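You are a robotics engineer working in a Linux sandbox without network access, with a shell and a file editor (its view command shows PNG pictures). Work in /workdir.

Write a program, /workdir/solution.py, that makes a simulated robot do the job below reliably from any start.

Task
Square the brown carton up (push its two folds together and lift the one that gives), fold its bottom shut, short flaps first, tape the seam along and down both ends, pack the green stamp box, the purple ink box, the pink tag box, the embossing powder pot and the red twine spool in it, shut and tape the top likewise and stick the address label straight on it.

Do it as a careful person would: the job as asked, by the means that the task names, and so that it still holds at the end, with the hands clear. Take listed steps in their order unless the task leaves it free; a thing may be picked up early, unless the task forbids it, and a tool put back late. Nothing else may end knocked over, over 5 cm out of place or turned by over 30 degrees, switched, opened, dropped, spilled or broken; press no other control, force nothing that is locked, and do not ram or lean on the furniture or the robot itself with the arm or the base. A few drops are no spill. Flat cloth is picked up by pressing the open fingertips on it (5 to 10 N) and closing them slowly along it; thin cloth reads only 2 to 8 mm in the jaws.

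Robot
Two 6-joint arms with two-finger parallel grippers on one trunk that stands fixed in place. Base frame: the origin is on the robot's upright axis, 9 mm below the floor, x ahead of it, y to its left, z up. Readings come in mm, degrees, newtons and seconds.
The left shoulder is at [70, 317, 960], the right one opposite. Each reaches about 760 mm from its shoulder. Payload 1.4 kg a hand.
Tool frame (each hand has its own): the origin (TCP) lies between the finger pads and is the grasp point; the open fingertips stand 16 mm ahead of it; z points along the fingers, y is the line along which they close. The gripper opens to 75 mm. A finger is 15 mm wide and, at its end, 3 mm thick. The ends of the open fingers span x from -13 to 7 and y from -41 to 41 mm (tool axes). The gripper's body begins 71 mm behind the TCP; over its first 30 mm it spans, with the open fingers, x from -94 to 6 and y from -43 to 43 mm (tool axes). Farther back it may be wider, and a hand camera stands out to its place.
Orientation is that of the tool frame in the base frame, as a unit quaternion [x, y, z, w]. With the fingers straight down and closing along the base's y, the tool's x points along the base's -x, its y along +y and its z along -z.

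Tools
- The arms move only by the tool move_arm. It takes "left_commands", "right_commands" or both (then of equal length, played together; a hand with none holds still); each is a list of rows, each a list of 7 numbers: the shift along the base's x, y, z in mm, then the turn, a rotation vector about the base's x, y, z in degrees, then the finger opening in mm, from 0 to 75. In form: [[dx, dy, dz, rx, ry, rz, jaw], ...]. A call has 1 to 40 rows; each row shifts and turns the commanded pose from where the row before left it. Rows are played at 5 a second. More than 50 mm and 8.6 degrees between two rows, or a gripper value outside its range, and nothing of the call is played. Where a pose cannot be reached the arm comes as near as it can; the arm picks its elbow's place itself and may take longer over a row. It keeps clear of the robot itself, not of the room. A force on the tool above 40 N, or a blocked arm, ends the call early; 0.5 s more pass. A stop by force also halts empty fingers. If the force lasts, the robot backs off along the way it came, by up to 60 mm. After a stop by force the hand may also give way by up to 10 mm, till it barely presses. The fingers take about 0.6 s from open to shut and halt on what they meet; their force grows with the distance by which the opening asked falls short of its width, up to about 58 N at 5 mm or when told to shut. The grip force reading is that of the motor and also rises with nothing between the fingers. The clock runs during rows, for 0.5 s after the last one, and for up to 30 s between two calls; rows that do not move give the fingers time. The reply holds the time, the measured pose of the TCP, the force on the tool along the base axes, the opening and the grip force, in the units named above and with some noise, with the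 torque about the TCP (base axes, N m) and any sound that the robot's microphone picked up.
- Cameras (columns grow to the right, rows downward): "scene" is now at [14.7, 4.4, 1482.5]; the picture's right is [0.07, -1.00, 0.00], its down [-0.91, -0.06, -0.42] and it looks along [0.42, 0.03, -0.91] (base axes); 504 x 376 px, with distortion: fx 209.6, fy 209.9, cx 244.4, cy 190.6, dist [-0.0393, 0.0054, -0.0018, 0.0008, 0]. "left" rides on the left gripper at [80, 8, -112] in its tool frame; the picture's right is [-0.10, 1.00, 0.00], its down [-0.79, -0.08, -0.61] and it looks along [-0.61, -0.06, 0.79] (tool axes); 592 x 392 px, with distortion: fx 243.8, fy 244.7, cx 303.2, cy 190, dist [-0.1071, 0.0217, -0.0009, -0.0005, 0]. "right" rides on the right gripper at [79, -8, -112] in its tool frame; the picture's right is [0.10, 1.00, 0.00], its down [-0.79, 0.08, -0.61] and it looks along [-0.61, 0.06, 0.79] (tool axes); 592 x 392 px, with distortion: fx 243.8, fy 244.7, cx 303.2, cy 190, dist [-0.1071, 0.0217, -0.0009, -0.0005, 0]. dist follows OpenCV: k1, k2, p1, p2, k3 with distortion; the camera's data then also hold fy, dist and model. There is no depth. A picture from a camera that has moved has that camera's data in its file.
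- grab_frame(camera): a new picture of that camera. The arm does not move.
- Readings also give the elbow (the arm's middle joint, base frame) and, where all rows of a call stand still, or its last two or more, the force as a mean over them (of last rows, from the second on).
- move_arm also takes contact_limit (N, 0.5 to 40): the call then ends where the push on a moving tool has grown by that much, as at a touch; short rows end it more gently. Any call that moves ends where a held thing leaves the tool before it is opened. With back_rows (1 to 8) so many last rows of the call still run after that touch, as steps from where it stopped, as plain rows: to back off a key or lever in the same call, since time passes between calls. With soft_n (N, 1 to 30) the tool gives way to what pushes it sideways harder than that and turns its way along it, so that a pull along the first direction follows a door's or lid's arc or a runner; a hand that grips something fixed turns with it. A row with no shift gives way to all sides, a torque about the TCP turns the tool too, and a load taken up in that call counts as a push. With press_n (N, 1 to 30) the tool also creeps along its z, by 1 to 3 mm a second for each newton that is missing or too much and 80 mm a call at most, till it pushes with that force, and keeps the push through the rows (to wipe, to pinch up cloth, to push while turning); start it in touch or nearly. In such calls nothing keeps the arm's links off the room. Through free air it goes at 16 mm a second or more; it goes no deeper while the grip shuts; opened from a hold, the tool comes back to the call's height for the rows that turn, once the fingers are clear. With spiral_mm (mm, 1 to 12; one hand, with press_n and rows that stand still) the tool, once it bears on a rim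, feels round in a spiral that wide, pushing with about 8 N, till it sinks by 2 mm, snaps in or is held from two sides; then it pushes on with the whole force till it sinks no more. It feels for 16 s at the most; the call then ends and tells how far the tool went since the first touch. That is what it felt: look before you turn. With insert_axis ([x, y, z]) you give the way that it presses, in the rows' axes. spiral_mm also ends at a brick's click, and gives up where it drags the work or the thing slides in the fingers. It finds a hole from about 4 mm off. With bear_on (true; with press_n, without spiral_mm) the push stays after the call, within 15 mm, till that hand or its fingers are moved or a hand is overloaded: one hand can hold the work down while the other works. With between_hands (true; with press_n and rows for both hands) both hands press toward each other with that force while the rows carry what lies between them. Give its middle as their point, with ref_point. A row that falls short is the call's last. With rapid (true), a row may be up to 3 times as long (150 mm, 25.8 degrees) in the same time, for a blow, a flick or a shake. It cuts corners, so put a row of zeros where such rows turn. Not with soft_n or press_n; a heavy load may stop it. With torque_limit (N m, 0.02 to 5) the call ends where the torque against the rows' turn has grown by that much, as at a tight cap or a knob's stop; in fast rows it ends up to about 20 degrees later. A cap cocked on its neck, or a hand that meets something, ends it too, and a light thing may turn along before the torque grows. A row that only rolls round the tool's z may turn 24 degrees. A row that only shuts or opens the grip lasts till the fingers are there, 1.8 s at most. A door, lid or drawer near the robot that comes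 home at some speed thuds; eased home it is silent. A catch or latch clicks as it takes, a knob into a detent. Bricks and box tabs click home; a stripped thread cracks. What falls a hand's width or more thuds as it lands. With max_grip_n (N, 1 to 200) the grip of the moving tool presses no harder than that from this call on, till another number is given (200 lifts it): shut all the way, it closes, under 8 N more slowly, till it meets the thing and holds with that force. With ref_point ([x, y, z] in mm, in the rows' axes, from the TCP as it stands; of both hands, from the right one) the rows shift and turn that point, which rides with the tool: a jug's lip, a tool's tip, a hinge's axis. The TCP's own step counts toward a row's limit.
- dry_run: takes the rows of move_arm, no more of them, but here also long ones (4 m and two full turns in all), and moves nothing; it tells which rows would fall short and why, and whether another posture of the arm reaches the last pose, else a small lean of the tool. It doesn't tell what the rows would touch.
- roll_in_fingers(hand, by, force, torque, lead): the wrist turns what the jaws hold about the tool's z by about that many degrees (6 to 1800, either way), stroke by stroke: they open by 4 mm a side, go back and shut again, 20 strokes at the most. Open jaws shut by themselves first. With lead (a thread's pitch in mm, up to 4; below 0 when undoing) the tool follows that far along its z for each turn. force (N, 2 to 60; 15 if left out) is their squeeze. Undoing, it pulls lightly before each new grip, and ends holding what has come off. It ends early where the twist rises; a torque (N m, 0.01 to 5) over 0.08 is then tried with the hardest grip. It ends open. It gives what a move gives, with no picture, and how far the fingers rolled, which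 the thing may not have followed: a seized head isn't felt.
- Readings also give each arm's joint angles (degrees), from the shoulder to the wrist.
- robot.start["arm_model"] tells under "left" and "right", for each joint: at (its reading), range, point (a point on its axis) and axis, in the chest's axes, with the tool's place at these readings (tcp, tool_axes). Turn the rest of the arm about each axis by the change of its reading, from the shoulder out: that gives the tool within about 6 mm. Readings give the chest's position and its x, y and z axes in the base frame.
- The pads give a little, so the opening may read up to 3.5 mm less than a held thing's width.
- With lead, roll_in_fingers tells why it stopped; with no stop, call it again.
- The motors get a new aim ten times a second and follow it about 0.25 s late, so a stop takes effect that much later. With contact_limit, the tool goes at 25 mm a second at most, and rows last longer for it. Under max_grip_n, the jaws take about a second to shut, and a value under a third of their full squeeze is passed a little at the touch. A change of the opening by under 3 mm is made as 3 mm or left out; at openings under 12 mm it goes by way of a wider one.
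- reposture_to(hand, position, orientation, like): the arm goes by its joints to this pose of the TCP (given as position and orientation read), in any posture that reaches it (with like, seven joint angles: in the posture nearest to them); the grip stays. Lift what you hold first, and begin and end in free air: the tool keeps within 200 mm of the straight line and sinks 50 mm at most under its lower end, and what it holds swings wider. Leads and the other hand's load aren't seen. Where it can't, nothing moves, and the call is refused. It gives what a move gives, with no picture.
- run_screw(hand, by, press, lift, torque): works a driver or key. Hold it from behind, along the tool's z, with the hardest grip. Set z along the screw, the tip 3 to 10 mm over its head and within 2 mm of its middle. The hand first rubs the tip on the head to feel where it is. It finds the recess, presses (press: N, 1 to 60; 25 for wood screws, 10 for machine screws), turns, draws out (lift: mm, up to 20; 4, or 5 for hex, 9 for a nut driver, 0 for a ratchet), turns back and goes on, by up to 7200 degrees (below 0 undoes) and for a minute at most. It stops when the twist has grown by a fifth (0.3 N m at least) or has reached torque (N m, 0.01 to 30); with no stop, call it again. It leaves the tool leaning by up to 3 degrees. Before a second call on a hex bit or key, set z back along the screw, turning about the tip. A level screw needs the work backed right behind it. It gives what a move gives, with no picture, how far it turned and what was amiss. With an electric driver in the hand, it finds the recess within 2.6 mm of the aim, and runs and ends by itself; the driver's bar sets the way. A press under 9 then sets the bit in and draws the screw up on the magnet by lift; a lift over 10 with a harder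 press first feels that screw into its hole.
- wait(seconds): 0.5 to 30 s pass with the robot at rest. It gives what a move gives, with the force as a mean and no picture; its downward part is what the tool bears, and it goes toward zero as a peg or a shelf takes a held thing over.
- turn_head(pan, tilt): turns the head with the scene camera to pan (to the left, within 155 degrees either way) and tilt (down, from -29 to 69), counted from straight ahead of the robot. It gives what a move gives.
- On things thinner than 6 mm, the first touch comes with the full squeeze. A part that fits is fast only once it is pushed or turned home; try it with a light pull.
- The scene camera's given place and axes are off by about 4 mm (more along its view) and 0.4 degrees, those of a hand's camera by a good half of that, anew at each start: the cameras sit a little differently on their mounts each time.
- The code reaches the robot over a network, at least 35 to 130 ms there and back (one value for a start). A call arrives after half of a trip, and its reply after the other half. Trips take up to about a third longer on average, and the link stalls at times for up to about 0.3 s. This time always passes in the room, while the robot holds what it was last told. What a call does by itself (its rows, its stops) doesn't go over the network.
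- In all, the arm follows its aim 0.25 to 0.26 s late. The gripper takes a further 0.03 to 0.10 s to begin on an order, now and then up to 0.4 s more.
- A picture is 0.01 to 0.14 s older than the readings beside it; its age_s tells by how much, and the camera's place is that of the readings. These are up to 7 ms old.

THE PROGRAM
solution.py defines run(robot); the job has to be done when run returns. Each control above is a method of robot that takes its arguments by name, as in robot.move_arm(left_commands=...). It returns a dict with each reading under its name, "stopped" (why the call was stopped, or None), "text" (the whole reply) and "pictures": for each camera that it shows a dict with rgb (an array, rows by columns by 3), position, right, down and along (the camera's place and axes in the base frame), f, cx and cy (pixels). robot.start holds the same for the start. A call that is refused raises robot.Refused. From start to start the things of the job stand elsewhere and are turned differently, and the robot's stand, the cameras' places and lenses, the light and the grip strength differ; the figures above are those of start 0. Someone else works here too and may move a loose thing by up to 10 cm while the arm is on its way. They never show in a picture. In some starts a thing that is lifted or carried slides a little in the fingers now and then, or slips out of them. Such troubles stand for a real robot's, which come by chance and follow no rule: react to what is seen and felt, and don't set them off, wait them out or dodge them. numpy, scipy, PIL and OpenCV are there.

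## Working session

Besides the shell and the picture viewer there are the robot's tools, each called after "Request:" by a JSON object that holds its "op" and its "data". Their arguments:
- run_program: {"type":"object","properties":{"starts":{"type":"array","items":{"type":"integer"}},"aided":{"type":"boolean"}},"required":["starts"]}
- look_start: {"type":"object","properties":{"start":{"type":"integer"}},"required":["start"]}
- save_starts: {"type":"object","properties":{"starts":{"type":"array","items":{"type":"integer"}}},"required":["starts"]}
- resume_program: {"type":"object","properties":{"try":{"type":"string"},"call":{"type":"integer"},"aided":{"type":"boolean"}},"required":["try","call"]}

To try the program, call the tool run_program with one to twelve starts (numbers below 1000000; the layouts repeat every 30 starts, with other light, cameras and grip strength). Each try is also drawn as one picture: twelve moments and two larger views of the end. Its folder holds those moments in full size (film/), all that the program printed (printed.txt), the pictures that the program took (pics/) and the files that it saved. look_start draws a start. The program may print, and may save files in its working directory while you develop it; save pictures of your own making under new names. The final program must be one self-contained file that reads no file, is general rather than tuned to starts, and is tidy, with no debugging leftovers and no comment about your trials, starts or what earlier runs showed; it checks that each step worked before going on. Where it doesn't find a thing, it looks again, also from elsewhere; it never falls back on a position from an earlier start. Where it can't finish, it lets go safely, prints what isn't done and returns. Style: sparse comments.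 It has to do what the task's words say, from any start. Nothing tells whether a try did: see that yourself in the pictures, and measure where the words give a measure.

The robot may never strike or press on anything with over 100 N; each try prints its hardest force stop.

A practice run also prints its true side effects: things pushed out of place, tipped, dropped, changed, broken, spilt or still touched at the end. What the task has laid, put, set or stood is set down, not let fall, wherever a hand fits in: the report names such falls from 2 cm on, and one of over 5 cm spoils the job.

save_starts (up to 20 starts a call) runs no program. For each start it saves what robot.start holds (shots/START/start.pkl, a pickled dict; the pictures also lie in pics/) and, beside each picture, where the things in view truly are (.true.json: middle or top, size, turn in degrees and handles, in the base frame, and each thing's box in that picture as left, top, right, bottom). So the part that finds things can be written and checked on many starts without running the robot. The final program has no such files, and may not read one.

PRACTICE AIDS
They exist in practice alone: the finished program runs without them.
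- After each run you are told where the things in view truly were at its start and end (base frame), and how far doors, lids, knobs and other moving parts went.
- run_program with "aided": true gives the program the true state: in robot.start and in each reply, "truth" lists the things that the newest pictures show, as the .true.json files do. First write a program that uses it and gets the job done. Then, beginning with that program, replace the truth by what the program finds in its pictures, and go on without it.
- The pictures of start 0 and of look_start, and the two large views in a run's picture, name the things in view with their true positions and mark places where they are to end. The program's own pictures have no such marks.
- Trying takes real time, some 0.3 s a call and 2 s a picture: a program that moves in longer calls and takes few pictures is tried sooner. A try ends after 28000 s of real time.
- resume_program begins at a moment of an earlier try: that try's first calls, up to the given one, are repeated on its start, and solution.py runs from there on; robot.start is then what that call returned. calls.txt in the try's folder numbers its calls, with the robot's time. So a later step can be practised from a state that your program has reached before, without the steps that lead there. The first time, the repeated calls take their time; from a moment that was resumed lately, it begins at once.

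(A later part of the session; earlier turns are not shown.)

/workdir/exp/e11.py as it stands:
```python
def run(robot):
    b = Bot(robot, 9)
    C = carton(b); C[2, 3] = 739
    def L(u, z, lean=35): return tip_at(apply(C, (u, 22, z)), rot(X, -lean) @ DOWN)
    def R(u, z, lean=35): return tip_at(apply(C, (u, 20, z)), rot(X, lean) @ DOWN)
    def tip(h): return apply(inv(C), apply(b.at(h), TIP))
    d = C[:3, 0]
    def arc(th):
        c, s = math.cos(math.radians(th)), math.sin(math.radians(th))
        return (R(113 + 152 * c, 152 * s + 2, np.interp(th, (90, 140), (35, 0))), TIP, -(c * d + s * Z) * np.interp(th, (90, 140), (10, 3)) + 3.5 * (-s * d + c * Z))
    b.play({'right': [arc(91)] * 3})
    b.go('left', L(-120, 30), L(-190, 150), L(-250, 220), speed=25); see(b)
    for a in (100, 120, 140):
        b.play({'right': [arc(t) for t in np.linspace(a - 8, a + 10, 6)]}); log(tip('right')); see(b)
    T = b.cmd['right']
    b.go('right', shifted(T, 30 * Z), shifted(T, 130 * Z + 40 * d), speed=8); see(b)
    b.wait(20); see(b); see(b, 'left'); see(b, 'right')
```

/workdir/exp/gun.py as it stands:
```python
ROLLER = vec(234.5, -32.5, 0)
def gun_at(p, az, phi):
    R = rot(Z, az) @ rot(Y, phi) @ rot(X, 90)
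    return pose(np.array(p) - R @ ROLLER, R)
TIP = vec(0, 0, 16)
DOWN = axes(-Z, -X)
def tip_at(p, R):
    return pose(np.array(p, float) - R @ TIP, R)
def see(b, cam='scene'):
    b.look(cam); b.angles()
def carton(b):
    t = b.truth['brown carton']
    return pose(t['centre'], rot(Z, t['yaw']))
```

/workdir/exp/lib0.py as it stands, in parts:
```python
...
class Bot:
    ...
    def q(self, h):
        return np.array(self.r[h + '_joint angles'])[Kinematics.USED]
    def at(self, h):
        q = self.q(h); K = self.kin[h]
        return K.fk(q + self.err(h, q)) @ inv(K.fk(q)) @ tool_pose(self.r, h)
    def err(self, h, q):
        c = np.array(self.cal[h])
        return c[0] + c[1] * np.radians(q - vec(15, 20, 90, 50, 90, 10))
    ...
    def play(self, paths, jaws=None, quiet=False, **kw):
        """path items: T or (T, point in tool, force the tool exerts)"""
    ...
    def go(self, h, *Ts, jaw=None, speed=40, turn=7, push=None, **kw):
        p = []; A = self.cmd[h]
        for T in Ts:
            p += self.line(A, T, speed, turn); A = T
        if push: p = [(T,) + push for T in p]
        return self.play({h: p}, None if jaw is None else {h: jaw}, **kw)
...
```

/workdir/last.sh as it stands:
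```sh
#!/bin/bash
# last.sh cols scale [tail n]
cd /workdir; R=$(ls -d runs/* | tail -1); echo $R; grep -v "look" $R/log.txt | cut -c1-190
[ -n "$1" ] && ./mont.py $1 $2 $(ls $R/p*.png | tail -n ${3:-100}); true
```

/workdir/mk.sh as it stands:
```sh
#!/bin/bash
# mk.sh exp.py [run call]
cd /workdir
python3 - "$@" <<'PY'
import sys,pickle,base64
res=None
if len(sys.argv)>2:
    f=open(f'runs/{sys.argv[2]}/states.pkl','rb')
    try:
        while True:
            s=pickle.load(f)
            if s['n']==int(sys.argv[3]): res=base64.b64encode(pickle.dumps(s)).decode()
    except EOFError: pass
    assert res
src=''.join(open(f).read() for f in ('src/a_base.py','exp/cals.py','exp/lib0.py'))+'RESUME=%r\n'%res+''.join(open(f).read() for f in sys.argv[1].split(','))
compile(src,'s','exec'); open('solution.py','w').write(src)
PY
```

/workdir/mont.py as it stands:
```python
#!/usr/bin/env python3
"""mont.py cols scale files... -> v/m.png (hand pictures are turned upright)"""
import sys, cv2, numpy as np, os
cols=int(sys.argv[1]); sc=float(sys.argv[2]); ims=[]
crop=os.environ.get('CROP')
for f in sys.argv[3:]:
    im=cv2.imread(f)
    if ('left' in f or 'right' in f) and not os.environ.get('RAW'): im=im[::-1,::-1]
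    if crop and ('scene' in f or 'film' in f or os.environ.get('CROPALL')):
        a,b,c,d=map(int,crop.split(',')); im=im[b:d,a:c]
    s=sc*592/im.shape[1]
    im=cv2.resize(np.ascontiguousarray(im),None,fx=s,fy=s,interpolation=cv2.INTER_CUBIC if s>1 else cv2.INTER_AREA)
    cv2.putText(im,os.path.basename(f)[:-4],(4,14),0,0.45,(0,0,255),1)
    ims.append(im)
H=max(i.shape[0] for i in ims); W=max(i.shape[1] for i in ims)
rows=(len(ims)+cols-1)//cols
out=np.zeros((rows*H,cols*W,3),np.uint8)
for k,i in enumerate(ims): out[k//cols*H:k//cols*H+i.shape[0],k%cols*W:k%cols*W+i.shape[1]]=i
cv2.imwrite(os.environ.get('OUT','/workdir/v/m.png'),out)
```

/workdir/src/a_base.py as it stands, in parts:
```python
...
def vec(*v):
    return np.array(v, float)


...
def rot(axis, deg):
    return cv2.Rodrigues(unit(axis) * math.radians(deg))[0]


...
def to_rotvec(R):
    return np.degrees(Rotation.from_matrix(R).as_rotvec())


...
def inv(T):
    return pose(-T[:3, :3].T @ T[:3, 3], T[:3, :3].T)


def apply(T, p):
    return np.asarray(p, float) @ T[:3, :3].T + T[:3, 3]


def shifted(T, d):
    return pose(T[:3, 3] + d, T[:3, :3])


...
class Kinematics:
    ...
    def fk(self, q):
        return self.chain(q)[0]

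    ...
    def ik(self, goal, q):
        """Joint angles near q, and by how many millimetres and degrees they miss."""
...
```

```bash
cd /workdir && ./last.sh 4 0.8
```

```text
runs/014_start9
32 t36 r [521 -63 905] err [7.2 5.4 -0.9] [0.8 -2 0.3] F [1 -1 8] push [-1 1.8 -9 ] w 0.0 
UNREACHABLE left [516 250.2 902.1] [-5.8 63.8 31.2 88 56.7 -2.7] 1.0238896967652453 0.27407612397685754
       BB=0 BT=0 BW=84 LB=0 LT=0 LW=95 RB=0 RT=0 RW=95 ([493.0, 51.0, 744.0], -90.0, 1)
UNREACHABLE right [514 -45.3 905.1] [20.6 70.5 14.6 79.9 62.3 21.4] 2.419029377595854 0.6362515931600426
[104.8 27.6 153.2]
       BB=0 BT=0 BW=84 LB=0 LT=0 LW=95 RB=0 RT=0 RW=95 ([493.0, 51.0, 744.0], -90.0, 1)
UNREACHABLE right [514 -10.4 897 ] [26.4 76.9 2.3 86 71.4 26.6] 22.610288435583538 1.8611894828888185
[104.8 27.6 153.2]
       BB=0 BT=0 BW=84 LB=0 LT=0 LW=95 RB=0 RT=0 RW=95 ([493.0, 51.0, 744.0], -90.0, 1)
UNREACHABLE right [514 38.1 869.9] [34 79.8 2 86.2 84.3 33.1] 54.433289522088074 4.659991203930404
[104.8 27.6 153.2]
       BB=0 BT=0 BW=84 LB=0 LT=0 LW=95 RB=0 RT=0 RW=95 ([493.0, 51.0, 744.0], -90.0, 1)
UNREACHABLE right [514 -71.2 943.3] [16.4 67 14.6 83.7 56.1 17.8] 1.9894077883199714 0.5219344951393041
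       BB=0 BT=0 BW=84 LB=0 LT=0 LW=95 RB=0 RT=0 RW=95 ([493.0, 51.0, 744.0], -90.0, 1)
38 wait [([0.8, 3.2, 3.7], [0.16, 0.07, -0.01]), ([1.3, -1.2, 8.2], [-0.05, -0.04, -0.01])]
       BB=0 BT=0 BW=84 LB=0 LT=0 LW=95 RB=0 RT=0 RW=95 ([493.0, 51.0, 744.0], -90.0, 1)
       BB=0 BT=0 BW=84 LB=0 LT=0 LW=95 RB=0 RT=0 RW=95 ([493.0, 51.0, 744.0], -90.0, 1)
       BB=0 BT=0 BW=84 LB=0 LT=0 LW=95 RB=0 RT=0 RW=95 ([493.0, 51.0, 744.0], -90.0, 1)
```

View /workdir/v/m.png

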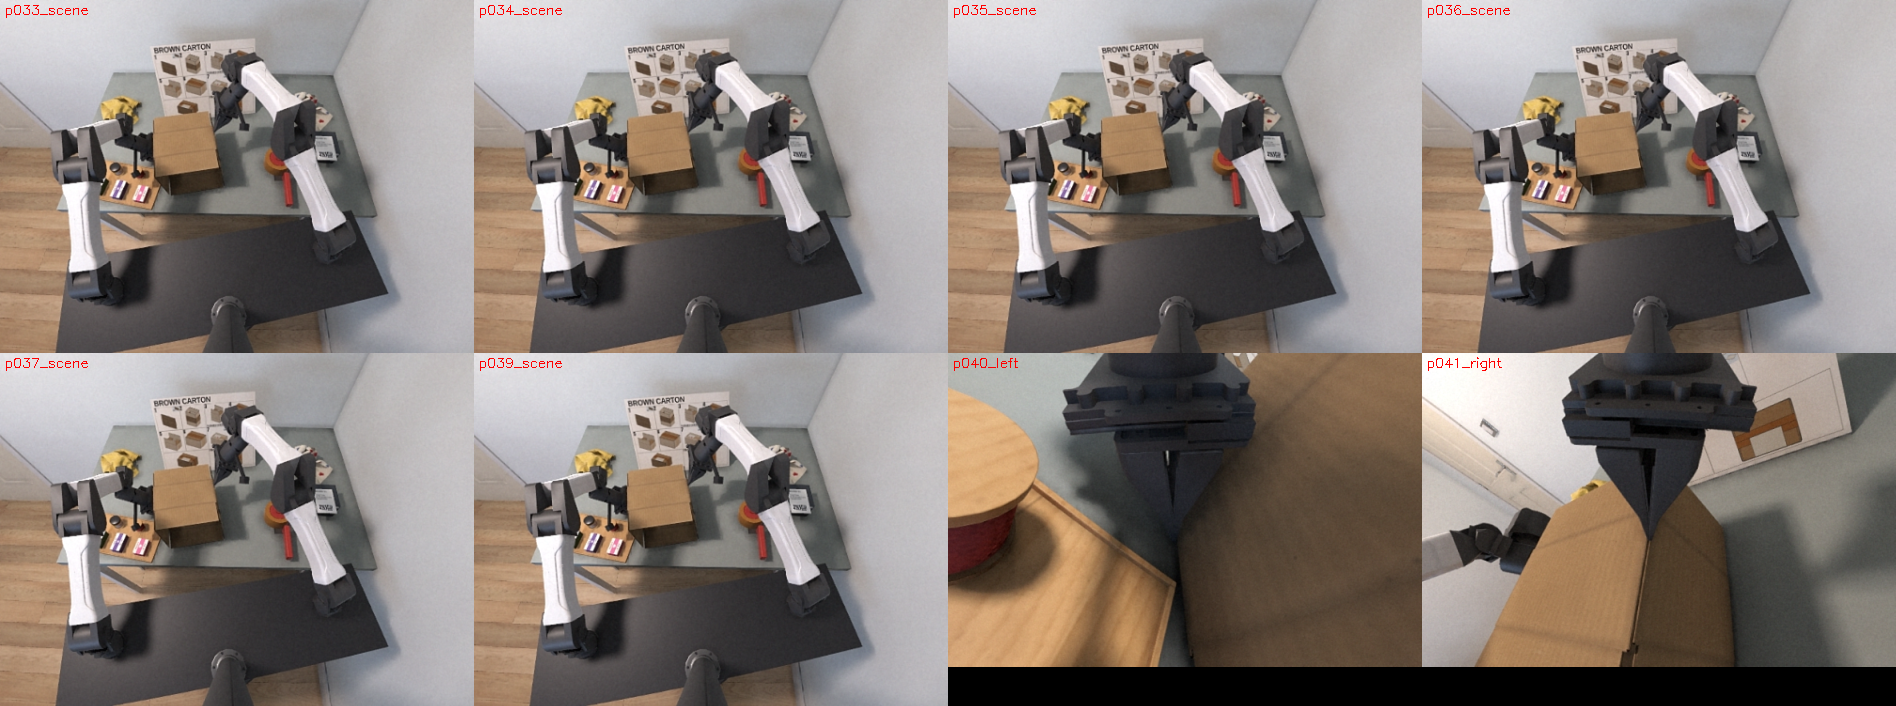

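```bash
cd /workdir && cat >> src/a_base.py <<'EOF'

    def nearest(self, goal, q, point):
        """Joint angles that put a point of the tool where the goal has it, turned as like it as they can."""
        low, high = self.low + vec(4, 4, 14, 5, 4, 4), self.high - vec(4, 4, 4, 5, 4, 4)
        exact, mm, deg = self.ik(goal, q)
        if mm < 0.1 and deg < 0.1 and np.all((low < exact) & (exact < high)):
            return exact

        def miss(q):
            T = self.fk(q)
            return np.r_[apply(T, point) - apply(goal, point), 0.2 * to_rotvec(T[:3, :3] @ goal[:3, :3].T)]

        return least_squares(miss, np.clip(q, low + 0.1, high - 0.1), bounds=(low, high), xtol=1e-4).x
EOF
cat >> exp/gun.py <<'EOF'
def soft(b, h, T, point=TIP):
    K = b.kin[h]; q = b.q(h); o = b.err(h, q); K.at = K.at - o
    M = K.fk(K.nearest(T, q, point)); K.at = K.at + o
    return M
EOF
python3 - <<'EOF'
s=open('/workdir/exp/e11.py').read()
s=s.replace("return tip_at(apply(C, (u, 22, z)), rot(X, -lean) @ DOWN)","return soft(b, 'left', tip_at(apply(C, (u, 22, z)), rot(X, -lean) @ DOWN))")
s=s.replace("return tip_at(apply(C, (u, 20, z)), rot(X, lean) @ DOWN)","return soft(b, 'right', tip_at(apply(C, (u, 20, z)), rot(X, lean) @ DOWN))").replace("(35, 0)","(35, 25)").replace("shifted(T, 30 * Z), shifted(T, 130 * Z + 40 * d)","soft(b, 'right', shifted(T, 30 * Z)), soft(b, 'right', shifted(T, 130 * Z + 40 * d))")
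open('/workdir/exp/e11.py','w').write(s)
EOF
./mk.sh exp/gun.py,exp/e11.py 012_start9 31 && python3 fake.py 9
```

```text
(no output)
```

Request:
{"op": "resume_program", "data": {"try": "012_start9", "call": 31, "aided": true}}

```text
start 9: the program ran to its end; ended at 70 s after 15 calls; force stops 0; side effects: none; picture: runs/015_start9/film.png
truly, at the start (base frame, mm): brown carton middle [471.0, 29.0, 742.0], turned -91.0 degrees; green stamp box middle [448.0, 426.0, 762.0], turned -21.0 degrees; brown carton inside top [426.0, 30.0, 819.0], turned -91.0 degrees; purple ink box middle [417.0, 344.0, 760.0], turned -21.0 degrees; pink tag box middle [385.0, 259.0, 758.0], turned -21.0 degrees; embossing powder pot middle [510.0, 358.0, 766.0], turned -21.0 degrees; red twine spool middle [476.0, 269.0, 767.0], turned -21.0 degrees; address label middle [432.0, -468.0, 816.0], turned -102.0 degrees; red tape gun middle [393.0, -287.0, 770.0], turned -11.0 degrees; label feeder middle [458.0, -474.0, 778.0], turned -102.0 degrees; brown carton right bottom flap middle [382.0, -150.0, 745.0], turned to -0.0 degrees (shut 90.0, open 0.0); brown carton back bottom flap middle [379.0, -119.0, 752.0], turned to 0.0 degrees (shut 90.0, open 0.0); order goods board middle [449.0, 327.0, 746.0], turned -21.0 degrees; brown carton back wall middle [468.0, -121.0, 752.0], turned to 178.0 degrees (shut 90.0, open 0.0); brown carton back top flap middle [556.0, -123.0, 752.0], turned to 0.0 degrees (shut 90.0, open 0.0)
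truly, at the end (base frame, mm): brown carton middle [510.0, 72.0, 742.0], turned -88.0 degrees; green stamp box middle [438.0, 444.0, 762.0], turned -17.0 degrees; brown carton inside top [466.0, 71.0, 819.0], turned -88.0 degrees; purple ink box middle [412.0, 360.0, 760.0], turned -17.0 degrees; pink tag box middle [386.0, 274.0, 758.0], turned -17.0 degrees; embossing powder pot middle [504.0, 380.0, 766.0], turned -17.0 degrees; red twine spool middle [476.0, 289.0, 767.0], turned -17.0 degrees; address label middle [432.0, -468.0, 816.0], turned -102.0 degrees; brown carton back wall middle [511.0, 62.0, 896.0], turned to 93.8 degrees (shut 90.0, open 0.0); brown carton back bottom flap middle [422.0, 59.0, 896.0], turned to 0.0 degrees (shut 90.0, open 0.0); brown carton back top flap middle [600.0, 66.0, 896.0], turned to 0.0 degrees (shut 90.0, open 0.0); brown carton right wall middle [515.0, -39.0, 819.0], turned to 86.2 degrees (shut 90.0, open 0.0); brown carton right bottom flap middle [430.0, -43.0, 819.0], turned to -0.0 degrees (shut 90.0, open 0.0); brown carton right top flap middle [599.0, -36.0, 819.0], turned to -0.0 degrees (shut 90.0, open 0.0); brown carton left wall middle [507.0, 174.0, 819.0], turned to 86.2 degrees (shut 90.0, open 0.0); brown carton left bottom flap middle [422.0, 171.0, 819.0], turned to -0.0 degrees (shut 90.0, open 0.0)
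truly, parts that move: brown carton right bottom flap turns from 90 (shut) to 0 (open) degrees: -0 at the start, -0 to -0 on the way, -0 at the end; brown carton back bottom flap turns from 90 (shut) to 0 (open) degrees: 0 at the start, 0 to 0 on the way, 0 at the end; brown carton back wall turns from 90 (shut) to 0 (open) degrees: 178 at the start, 45 to 178 on the way, 93.8 at the end; brown carton back top flap turns from 90 (shut) to 0 (open) degrees: 0 at the start, 0 to 0 on the way, 0 at the end; brown carton left wall turns from 90 (shut) to 0 (open) degrees: 91.4 at the start, 86.2 to 135 on the way, 86.2 at the end; brown carton left top flap turns from 90 (shut) to 0 (open) degrees: 0 at the start, 0 to 0 on the way, 0 at the end; brown carton right wall turns from 90 (shut) to 0 (open) degrees: 91.4 at the start, 86.2 to 135 on the way, 86.2 at the end; brown carton right top flap turns from 90 (shut) to 0 (open) degrees: -0 at the start, -0 to -0 on the way, -0 at the end
```

```bash
cd /workdir && ./last.sh 4 0.8
```

```text
runs/015_start9
32 t36 r [521 -64 905] err [7.1 4.5 -0.8] [0.6 -1.8 0.2] F [-1 -2 7] push [-0.8 2.2 -9.2] w 0.0 
33 t39 l [513 308 970] err [0.5 -1.3 -1.8] [0.2 0.3 -0.1] F [7 1 2] push [0 0.4 0.8] w 0.0 
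       BB=0 BT=0 BW=86 FB=0 LT=0 LW=94 RB=0 RT=0 RW=94 ([493.0, 51.0, 742.0], -90.0, 0)
35 t41 r [507 -9 893] err [-6.9 9 -4.6] [1.5 1.4 0.9] F [5 4 6] push [-1 -3.3 -6.2] w 0.0 
[51.7 12.6 140.4]
       BB=0 BT=0 BW=62 FB=0 LT=0 LW=117 RB=0 RT=0 RW=117 ([493.0, 51.0, 742.0], -90.0, 0)
37 t43 r [506 25 867] err [-7 -3.2 -4 ] [-0.5 1.9 0.4] F [-5 -1 6] push [0.9 0.1 -5.5] w 0.0 
[18.7 12.5 114.3]
       BB=0 BT=0 BW=45 FB=0 LW=135 RB=0 RT=0 RW=135 ([494.0, 43.0, 742.0], -90.0, 0)
39 t45 r [513 49 865] err [1.1 -12.6 33.9] [1.4 0.5 -0.3] F [-1 -4 13] push [2.8 6.1 -13.2] w 0.0 
[-6.3 20.9 112.1]
       BB=0 BT=0 BW=45 FB=0 LW=135 RB=0 RT=0 RW=135 ([506.0, 62.0, 742.0], -89.0, 0)
41 t49 r [510 23 959] err [-1.5 1.8 -1.3] [-0.2 0.2 0 ] F [-1 -0 -0] push [-0.9 -0.9 0.5] w 0.0 
       BB=0 BT=0 BW=93 LB=0 LT=0 LW=86 RB=0 RT=0 RW=86 ([510.0, 72.0, 742.0], -88.0, 0)
43 wait [([2.5, 1.3, 0.2], [0.02, 0.03, 0.05]), ([-0.9, 0.6, -0.7], [-0.01, -0.04, -0.02])]
       BB=0 BT=0 BW=93 LB=0 LT=0 LW=86 RB=0 RT=0 RW=86 ([510.0, 72.0, 742.0], -88.0, 0)
       BB=0 BT=0 BW=93 LB=0 LW=86 RB=0 RT=0 RW=86 ([510.0, 72.0, 742.0], -88.0, 0)
       BB=0 BT=0 BW=93 LB=0 LW=86 RB=0 RT=0 RW=86 ([510.0, 72.0, 742.0], -88.0, 0)
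```

View /workdir/v/m.png

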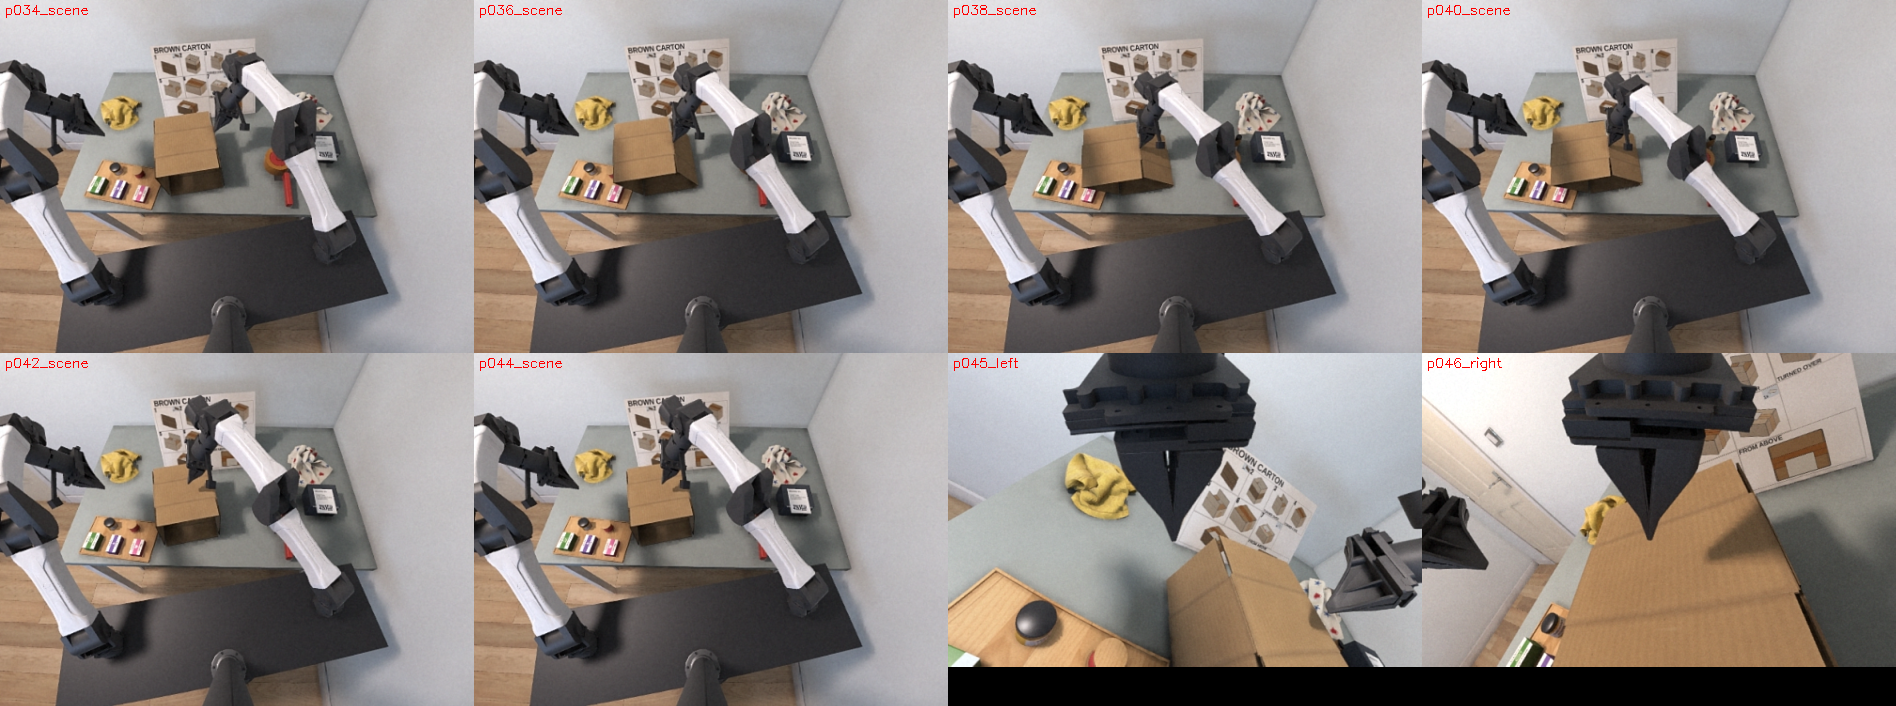

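```bash
cd /workdir
cat > exp/e12.py <<'EOF'
def run(robot):
    b = Bot(robot, 9)
    C = carton(b); C[2, 3] = 739
    def R(u, z, lean=25): return soft(b, 'right', tip_at(apply(C, (u, 0, z)), rot(X, lean) @ DOWN))
    def tip(h): return apply(inv(C), apply(b.at(h), TIP))
    b.go('right', R(108, 190), R(108, 158), speed=15)
    b.go('right', R(108, 157), push=(TIP, -10 * Z))
    def L(a, r=55):
        c, s = math.cos(math.radians(a)), math.sin(math.radians(a))
        return soft(b, 'left', tip_at(apply(C, (-30, -50.5 - r * c - 8 * s, 155 - r * s + 8 * c)), rot(Y, -(20 + max(a, 0) * .45)) @ DOWN))
    b.go('left', shifted(L(-20), 50 * Z), L(-20))
    a0 = -20
    for a1 in (45, 90, 140, 140):
        b.play({'left': [L(a) for a in np.linspace(a0, a1, 12)]}); see(b, 'left'); 
        if a1 == 140: see(b)
        a0 = -10
        b.play({'left': [L(a) for a in np.linspace(a1, a0, 12)]}, quiet=True); see(b, 'left')
    see(b)
EOF
./mk.sh exp/gun.py,exp/e12.py 015_start9 46 && python3 fake.py 9
```

```text
(no output)
```

Request:
{"op": "resume_program", "data": {"try": "015_start9", "call": 46, "aided": true}}

```text
start 9: the program ran to its end; ended at 100 s after 22 calls; force stops 0; side effects: order board was pushed out of place; carton back is still touched; picture: runs/016_start9/film.png
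truly, at the start (base frame, mm): brown carton middle [471.0, 29.0, 742.0], turned -91.0 degrees; green stamp box middle [448.0, 426.0, 762.0], turned -21.0 degrees; brown carton inside top [426.0, 30.0, 819.0], turned -91.0 degrees; purple ink box middle [417.0, 344.0, 760.0], turned -21.0 degrees; pink tag box middle [385.0, 259.0, 758.0], turned -21.0 degrees; embossing powder pot middle [510.0, 358.0, 766.0], turned -21.0 degrees; red twine spool middle [476.0, 269.0, 767.0], turned -21.0 degrees; address label middle [432.0, -468.0, 816.0], turned -102.0 degrees; red tape gun middle [393.0, -287.0, 770.0], turned -11.0 degrees; label feeder middle [458.0, -474.0, 778.0], turned -102.0 degrees; brown carton right bottom flap middle [382.0, -150.0, 745.0], turned to -0.0 degrees (shut 90.0, open 0.0); brown carton back bottom flap middle [379.0, -119.0, 752.0], turned to 0.0 degrees (shut 90.0, open 0.0); order goods board middle [449.0, 327.0, 746.0], turned -21.0 degrees; brown carton back wall middle [468.0, -121.0, 752.0], turned to 178.0 degrees (shut 90.0, open 0.0); brown carton back top flap middle [556.0, -123.0, 752.0], turned to 0.0 degrees (shut 90.0, open 0.0)
truly, at the end (base frame, mm): brown carton middle [621.0, 62.0, 743.0], turned -133.0 degrees; green stamp box middle [445.0, 468.0, 762.0], turned -6.0 degrees; purple ink box middle [435.0, 381.0, 760.0], turned -6.0 degrees; pink tag box middle [425.0, 291.0, 758.0], turned -6.0 degrees; embossing powder pot middle [522.0, 417.0, 766.0], turned -7.0 degrees; red twine spool middle [511.0, 323.0, 767.0], turned -6.0 degrees; address label middle [432.0, -468.0, 816.0], turned -102.0 degrees; brown carton right wall middle [521.0, -46.0, 807.0], turned to 57.3 degrees (shut 90.0, open 0.0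); brown carton back wall middle [566.0, 2.0, 873.0], turned to 122.7 degrees (shut 90.0, open 0.0); brown carton right bottom flap middle [456.0, 8.0, 805.0], turned to -7.5 degrees (shut 90.0, open 0.0); brown carton back bottom flap middle [502.0, 61.0, 861.0], turned to 18.3 degrees (shut 90.0, open 0.0); brown carton right top flap middle [583.0, -104.0, 806.0], turned to -0.0 degrees (shut 90.0, open 0.0); brown carton back top flap middle [631.0, -59.0, 872.0], turned to 0.0 degrees (shut 90.0, open 0.0); brown carton front bottom flap middle [556.0, 122.0, 744.0], turned to 0.4 degrees (shut 90.0, open 0.0); brown carton left bottom flap middle [603.0, 167.0, 809.0], turned to 1.4 degrees (shut 90.0, open 0.0); red tape gun middle [393.0, -287.0, 770.0], turned -11.0 degrees
truly, parts that move: brown carton right bottom flap turns from 90 (shut) to 0 (open) degrees: -0 at the start, -13.3 to -0 on the way, -7.5 at the end; brown carton back bottom flap turns from 90 (shut) to 0 (open) degrees: 0 at the start, 0 to 44.6 on the way, 18.3 at the end; brown carton back wall turns from 90 (shut) to 0 (open) degrees: 178 at the start, 45 to 178 on the way, 122.7 at the end; brown carton back top flap turns from 90 (shut) to 0 (open) degrees: 0 at the start, 0 to 0 on the way, 0 at the end; brown carton left wall turns from 90 (shut) to 0 (open) degrees: 91.4 at the start, 57.4 to 135 on the way, 57.4 at the end; brown carton left top flap turns from 90 (shut) to 0 (open) degrees: 0 at the start, 0 to 0 on the way, 0 at the end; brown carton right wall turns from 90 (shut) to 0 (open) degrees: 91.4 at the start, 57.3 to 135 on the way, 57.3 at the end; brown carton right top flap turns from 90 (shut) to 0 (open) degrees: -0 at the start, -0 to -0 on the way, -0 at the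 end
```

```bash
cd /workdir && ./last.sh 4 0.8 8
```

```text
runs/016_start9
47 t72 r [513 -42 915] err [-0 0.7 3.5] [0.3 -0.2 -0 ] F [-2 0 1] push [-1.3 -0.6 -0.5] w 0.0 
48 t73 r [513 -47 911] err [-0.1 -4.5 0.9] [-0.8 0.2 -0.3] F [-4 -2 10] push [-1.2 0.2 -10.4] w 0.0 
49 t75 l [405 96 938] err [1 -2.2 3 ] [-0.3 -0.1 -0.2] F [3 -2 3] push [0.6 0 -1.1] w 0.0 
50 t78 l [401 95 882] err [-2.5 -3.8 8.7] [-0.7 0.3 -0.7] F [-2 -0 7] push [5.2 -0.3 -5.8] w 0.0 
       BB=30 BT=0 BW=98 FB=0 LB=0 LW=81 RB=-2 RT=0 RW=81 ([510.0, 72.0, 742.0], -88.0, 0)
       BB=12 BT=0 BW=98 FB=0 LB=0 LW=81 RB=-1 RT=0 RW=81 ([510.0, 72.0, 742.0], -88.0, 0)
54 t85 l [440 104 859] err [3.9 3.8 11.8] [0.5 -1.7 1.5] F [-4 1 7] push [5.7 -1.8 -5.1] w 0.0 
       BB=44 BT=0 BW=108 FB=0 LB=0 RB=-13 RT=0 RW=71 ([545.0, 80.0, 742.0], -103.0, 0)
       BB=21 BT=0 BW=109 FB=0 LB=0 LW=70 RB=-4 RT=0 RW=70 ([544.0, 81.0, 742.0], -102.0, 0)
58 t91 l [479 105 853] err [-0.6 3.5 -1.8] [0.5 0.9 0.6] F [-2 2 3] push [0.2 -0.3 0.9] w 0.0 
       BB=21 BT=0 BW=121 FB=0 LB=1 RB=-9 RT=0 RW=58 ([617.0, 63.0, 743.0], -132.0, 1)
       BB=21 BT=0 BW=121 FB=0 FT=0 LB=1 LW=58 RB=-9 RT=0 RW=58 ([617.0, 63.0, 743.0], -132.0, 1)
       BB=18 BT=0 BW=121 FB=0 LB=1 LW=58 RB=-7 RT=0 RW=58 ([616.0, 63.0, 743.0], -132.0, 0)
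63 t97 l [478 101 855] err [-1.3 -0.5 0.6] [0.3 0.4 -0 ] F [-2 2 5] push [1.7 -0.2 0.1] w 0.0 
       BB=18 BT=0 BW=122 FB=0 FT=0 LB=1 LW=57 RB=-7 RT=0 RW=57 ([621.0, 62.0, 743.0], -133.0, 0)
       BB=18 BT=0 BW=122 FB=0 FT=0 LB=1 LW=57 RB=-7 RT=0 RW=57 ([621.0, 62.0, 743.0], -133.0, 0)
       BB=18 BT=0 BW=122 FB=0 LB=1 RB=-7 RT=0 RW=57 ([621.0, 62.0, 743.0], -133.0, 0)
       BB=18 BT=0 BW=122 FB=0 LB=1 RB=-7 RT=0 RW=57 ([621.0, 62.0, 743.0], -133.0, 0)
```

View /workdir/v/m.png

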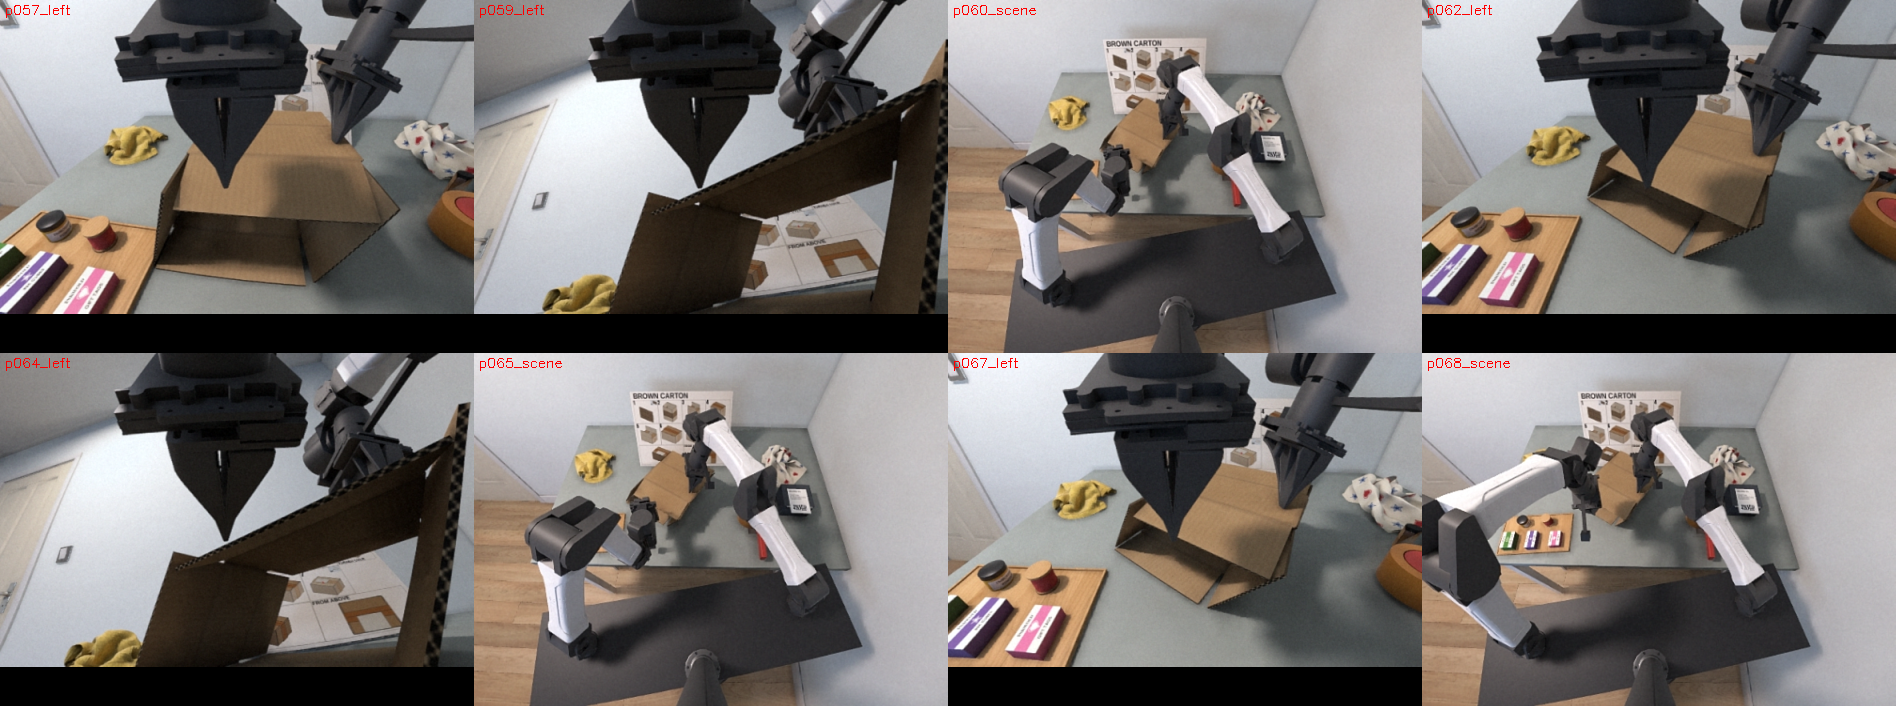

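```bash
cd /workdir
ls runs/003_start0 runs/004_start0 runs/006_start9 | head -60; cat exp/ortho.py
```

```text
runs/003_start0:
calls.txt
film
film.png
pics
printed.txt
solution.py

runs/004_start0:
calls.txt
film
film.png
log.txt
pics
printed.txt
solution.py

runs/006_start9:
calls.txt
film
film.png
log.txt
p002_right.pkl
p004_right.pkl
p006_right.pkl
p008_right.pkl
p010_scene.pkl
p012_left.pkl
p014_left.pkl
pics
printed.txt
solution.py
exec(open('/workdir/src/a_base.py').read())
import pickle
np.set_printoptions(precision=1,suppress=True,linewidth=200)
def Kmat(p): return np.array([[p['f'],0,p['cx']],[0,p['fy'],p['cy']],[0,0,1]])
def proj(p,P):
    c=apply(inv(p['C']),np.reshape(P,(-1,3)))
    return cv2.projectPoints(c,np.zeros(3),np.zeros(3),Kmat(p),p['dist'])[0].reshape(np.shape(P)[:-1]+(2,))
def ortho(p,T,x0,x1,y0,y1,s=4,grid=20):
    xs=np.arange(x0,x1,1/s); ys=np.arange(y1,y0,-1/s)
    P=np.stack(np.meshgrid(xs,ys)+(np.zeros((len(ys),len(xs))),),-1)
    uv=proj(p,apply(T,P)).astype(np.float32)
    im=cv2.remap(p['rgb'][...,::-1].copy(),uv[...,0],uv[...,1],cv2.INTER_CUBIC)
    for x in range(int(np.ceil(x0/grid))*grid,x1,grid):
        cv2.putText(im,str(x),(int((x-x0)*s),12),0,.4,(255,0,0))
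        for y in range(int(np.ceil(y0/grid))*grid,y1,grid):
            cv2.drawMarker(im,(int((x-x0)*s),int((y1-y)*s)),(255,255,0),0,5); cv2.putText(im,str(y),(0,int((y1-y)*s)),0,.4,(255,0,0))
    return im
```

```bash
cd /workdir && ls runs/006_start9/pics runs/007_start9/*.png; ./mont.py 3 1.05 $(ls runs/006_start9/pics/*right.png | tail -4) $(ls runs/007_start9/p*_left.png | head -2)
```

```text
runs/007_start9/film.png
runs/007_start9/p005_right.png
runs/007_start9/p008_left.png
runs/007_start9/p009_scene.png
runs/007_start9/p011_left.png
runs/007_start9/p013_left.png
runs/007_start9/p015_left.png
runs/007_start9/p017_left.png
runs/007_start9/p019_left.png
runs/007_start9/p021_left.png
runs/007_start9/p023_left.png
runs/007_start9/p025_left.png
runs/007_start9/p026_scene.png

runs/006_start9/pics:
000_left.json
000_left.png
000_right.json
000_right.png
000_scene.json
000_scene.png
002_right.json
002_right.png
004_right.json
004_right.png
007_right.json
007_right.png
009_right.json
009_right.png
013_scene.json
013_scene.png
015_left.json
015_left.png
018_left.json
018_left.png
```

View /workdir/v/m.png

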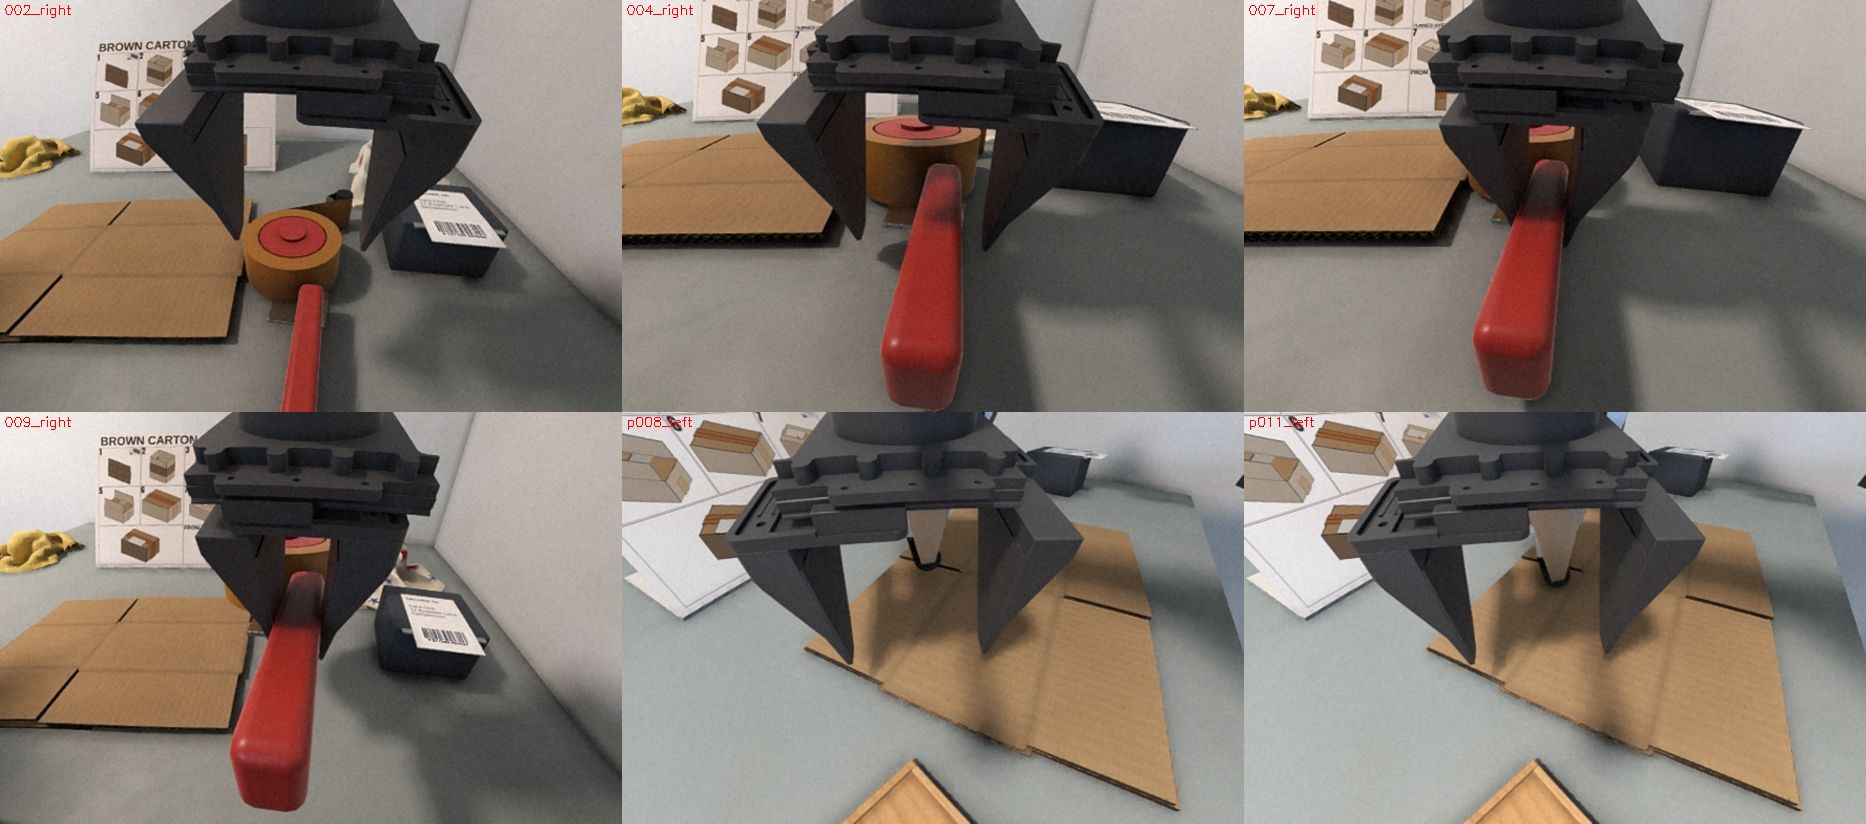

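```bash
cd /workdir && ls runs/003_start0/pics/*.png runs/004_start0/pics/*.png | tr '\n' ' '; ./mont.py 3 1.05 runs/006_start9/pics/01[58]_left.png $(ls runs/003_start0/pics/*right.png | tail -4)
```

```text
runs/003_start0/pics/000_left.png runs/003_start0/pics/000_right.png runs/003_start0/pics/000_scene.png runs/003_start0/pics/002_right.png runs/003_start0/pics/004_right.png runs/003_start0/pics/006_right.png runs/003_start0/pics/009_right.png runs/003_start0/pics/011_right.png runs/003_start0/pics/013_scene.png runs/003_start0/pics/015_left.png runs/003_start0/pics/017_left.png runs/003_start0/pics/020_left.png runs/003_start0/pics/022_left.png runs/003_start0/pics/024_left.png runs/004_start0/pics/000_left.png runs/004_start0/pics/000_right.png runs/004_start0/pics/000_scene.png runs/004_start0/pics/003_right.png runs/004_start0/pics/006_right.png runs/004_start0/pics/008_right.png runs/004_start0/pics/010_right.png runs/004_start0/pics/012_right.png runs/004_start0/pics/016_right.png runs/004_start0/pics/018_right.png runs/004_start0/pics/022_left.png runs/004_start0/pics/024_left.png runs/004_start0/pics/026_left.png runs/004_start0/pics/028_left.png runs/004_start0/pics/031_left.png runs/004_start0/pics/034_right.png runs/004_start0/pics/037_right.png runs/004_start0/pics/039_right.png 
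```

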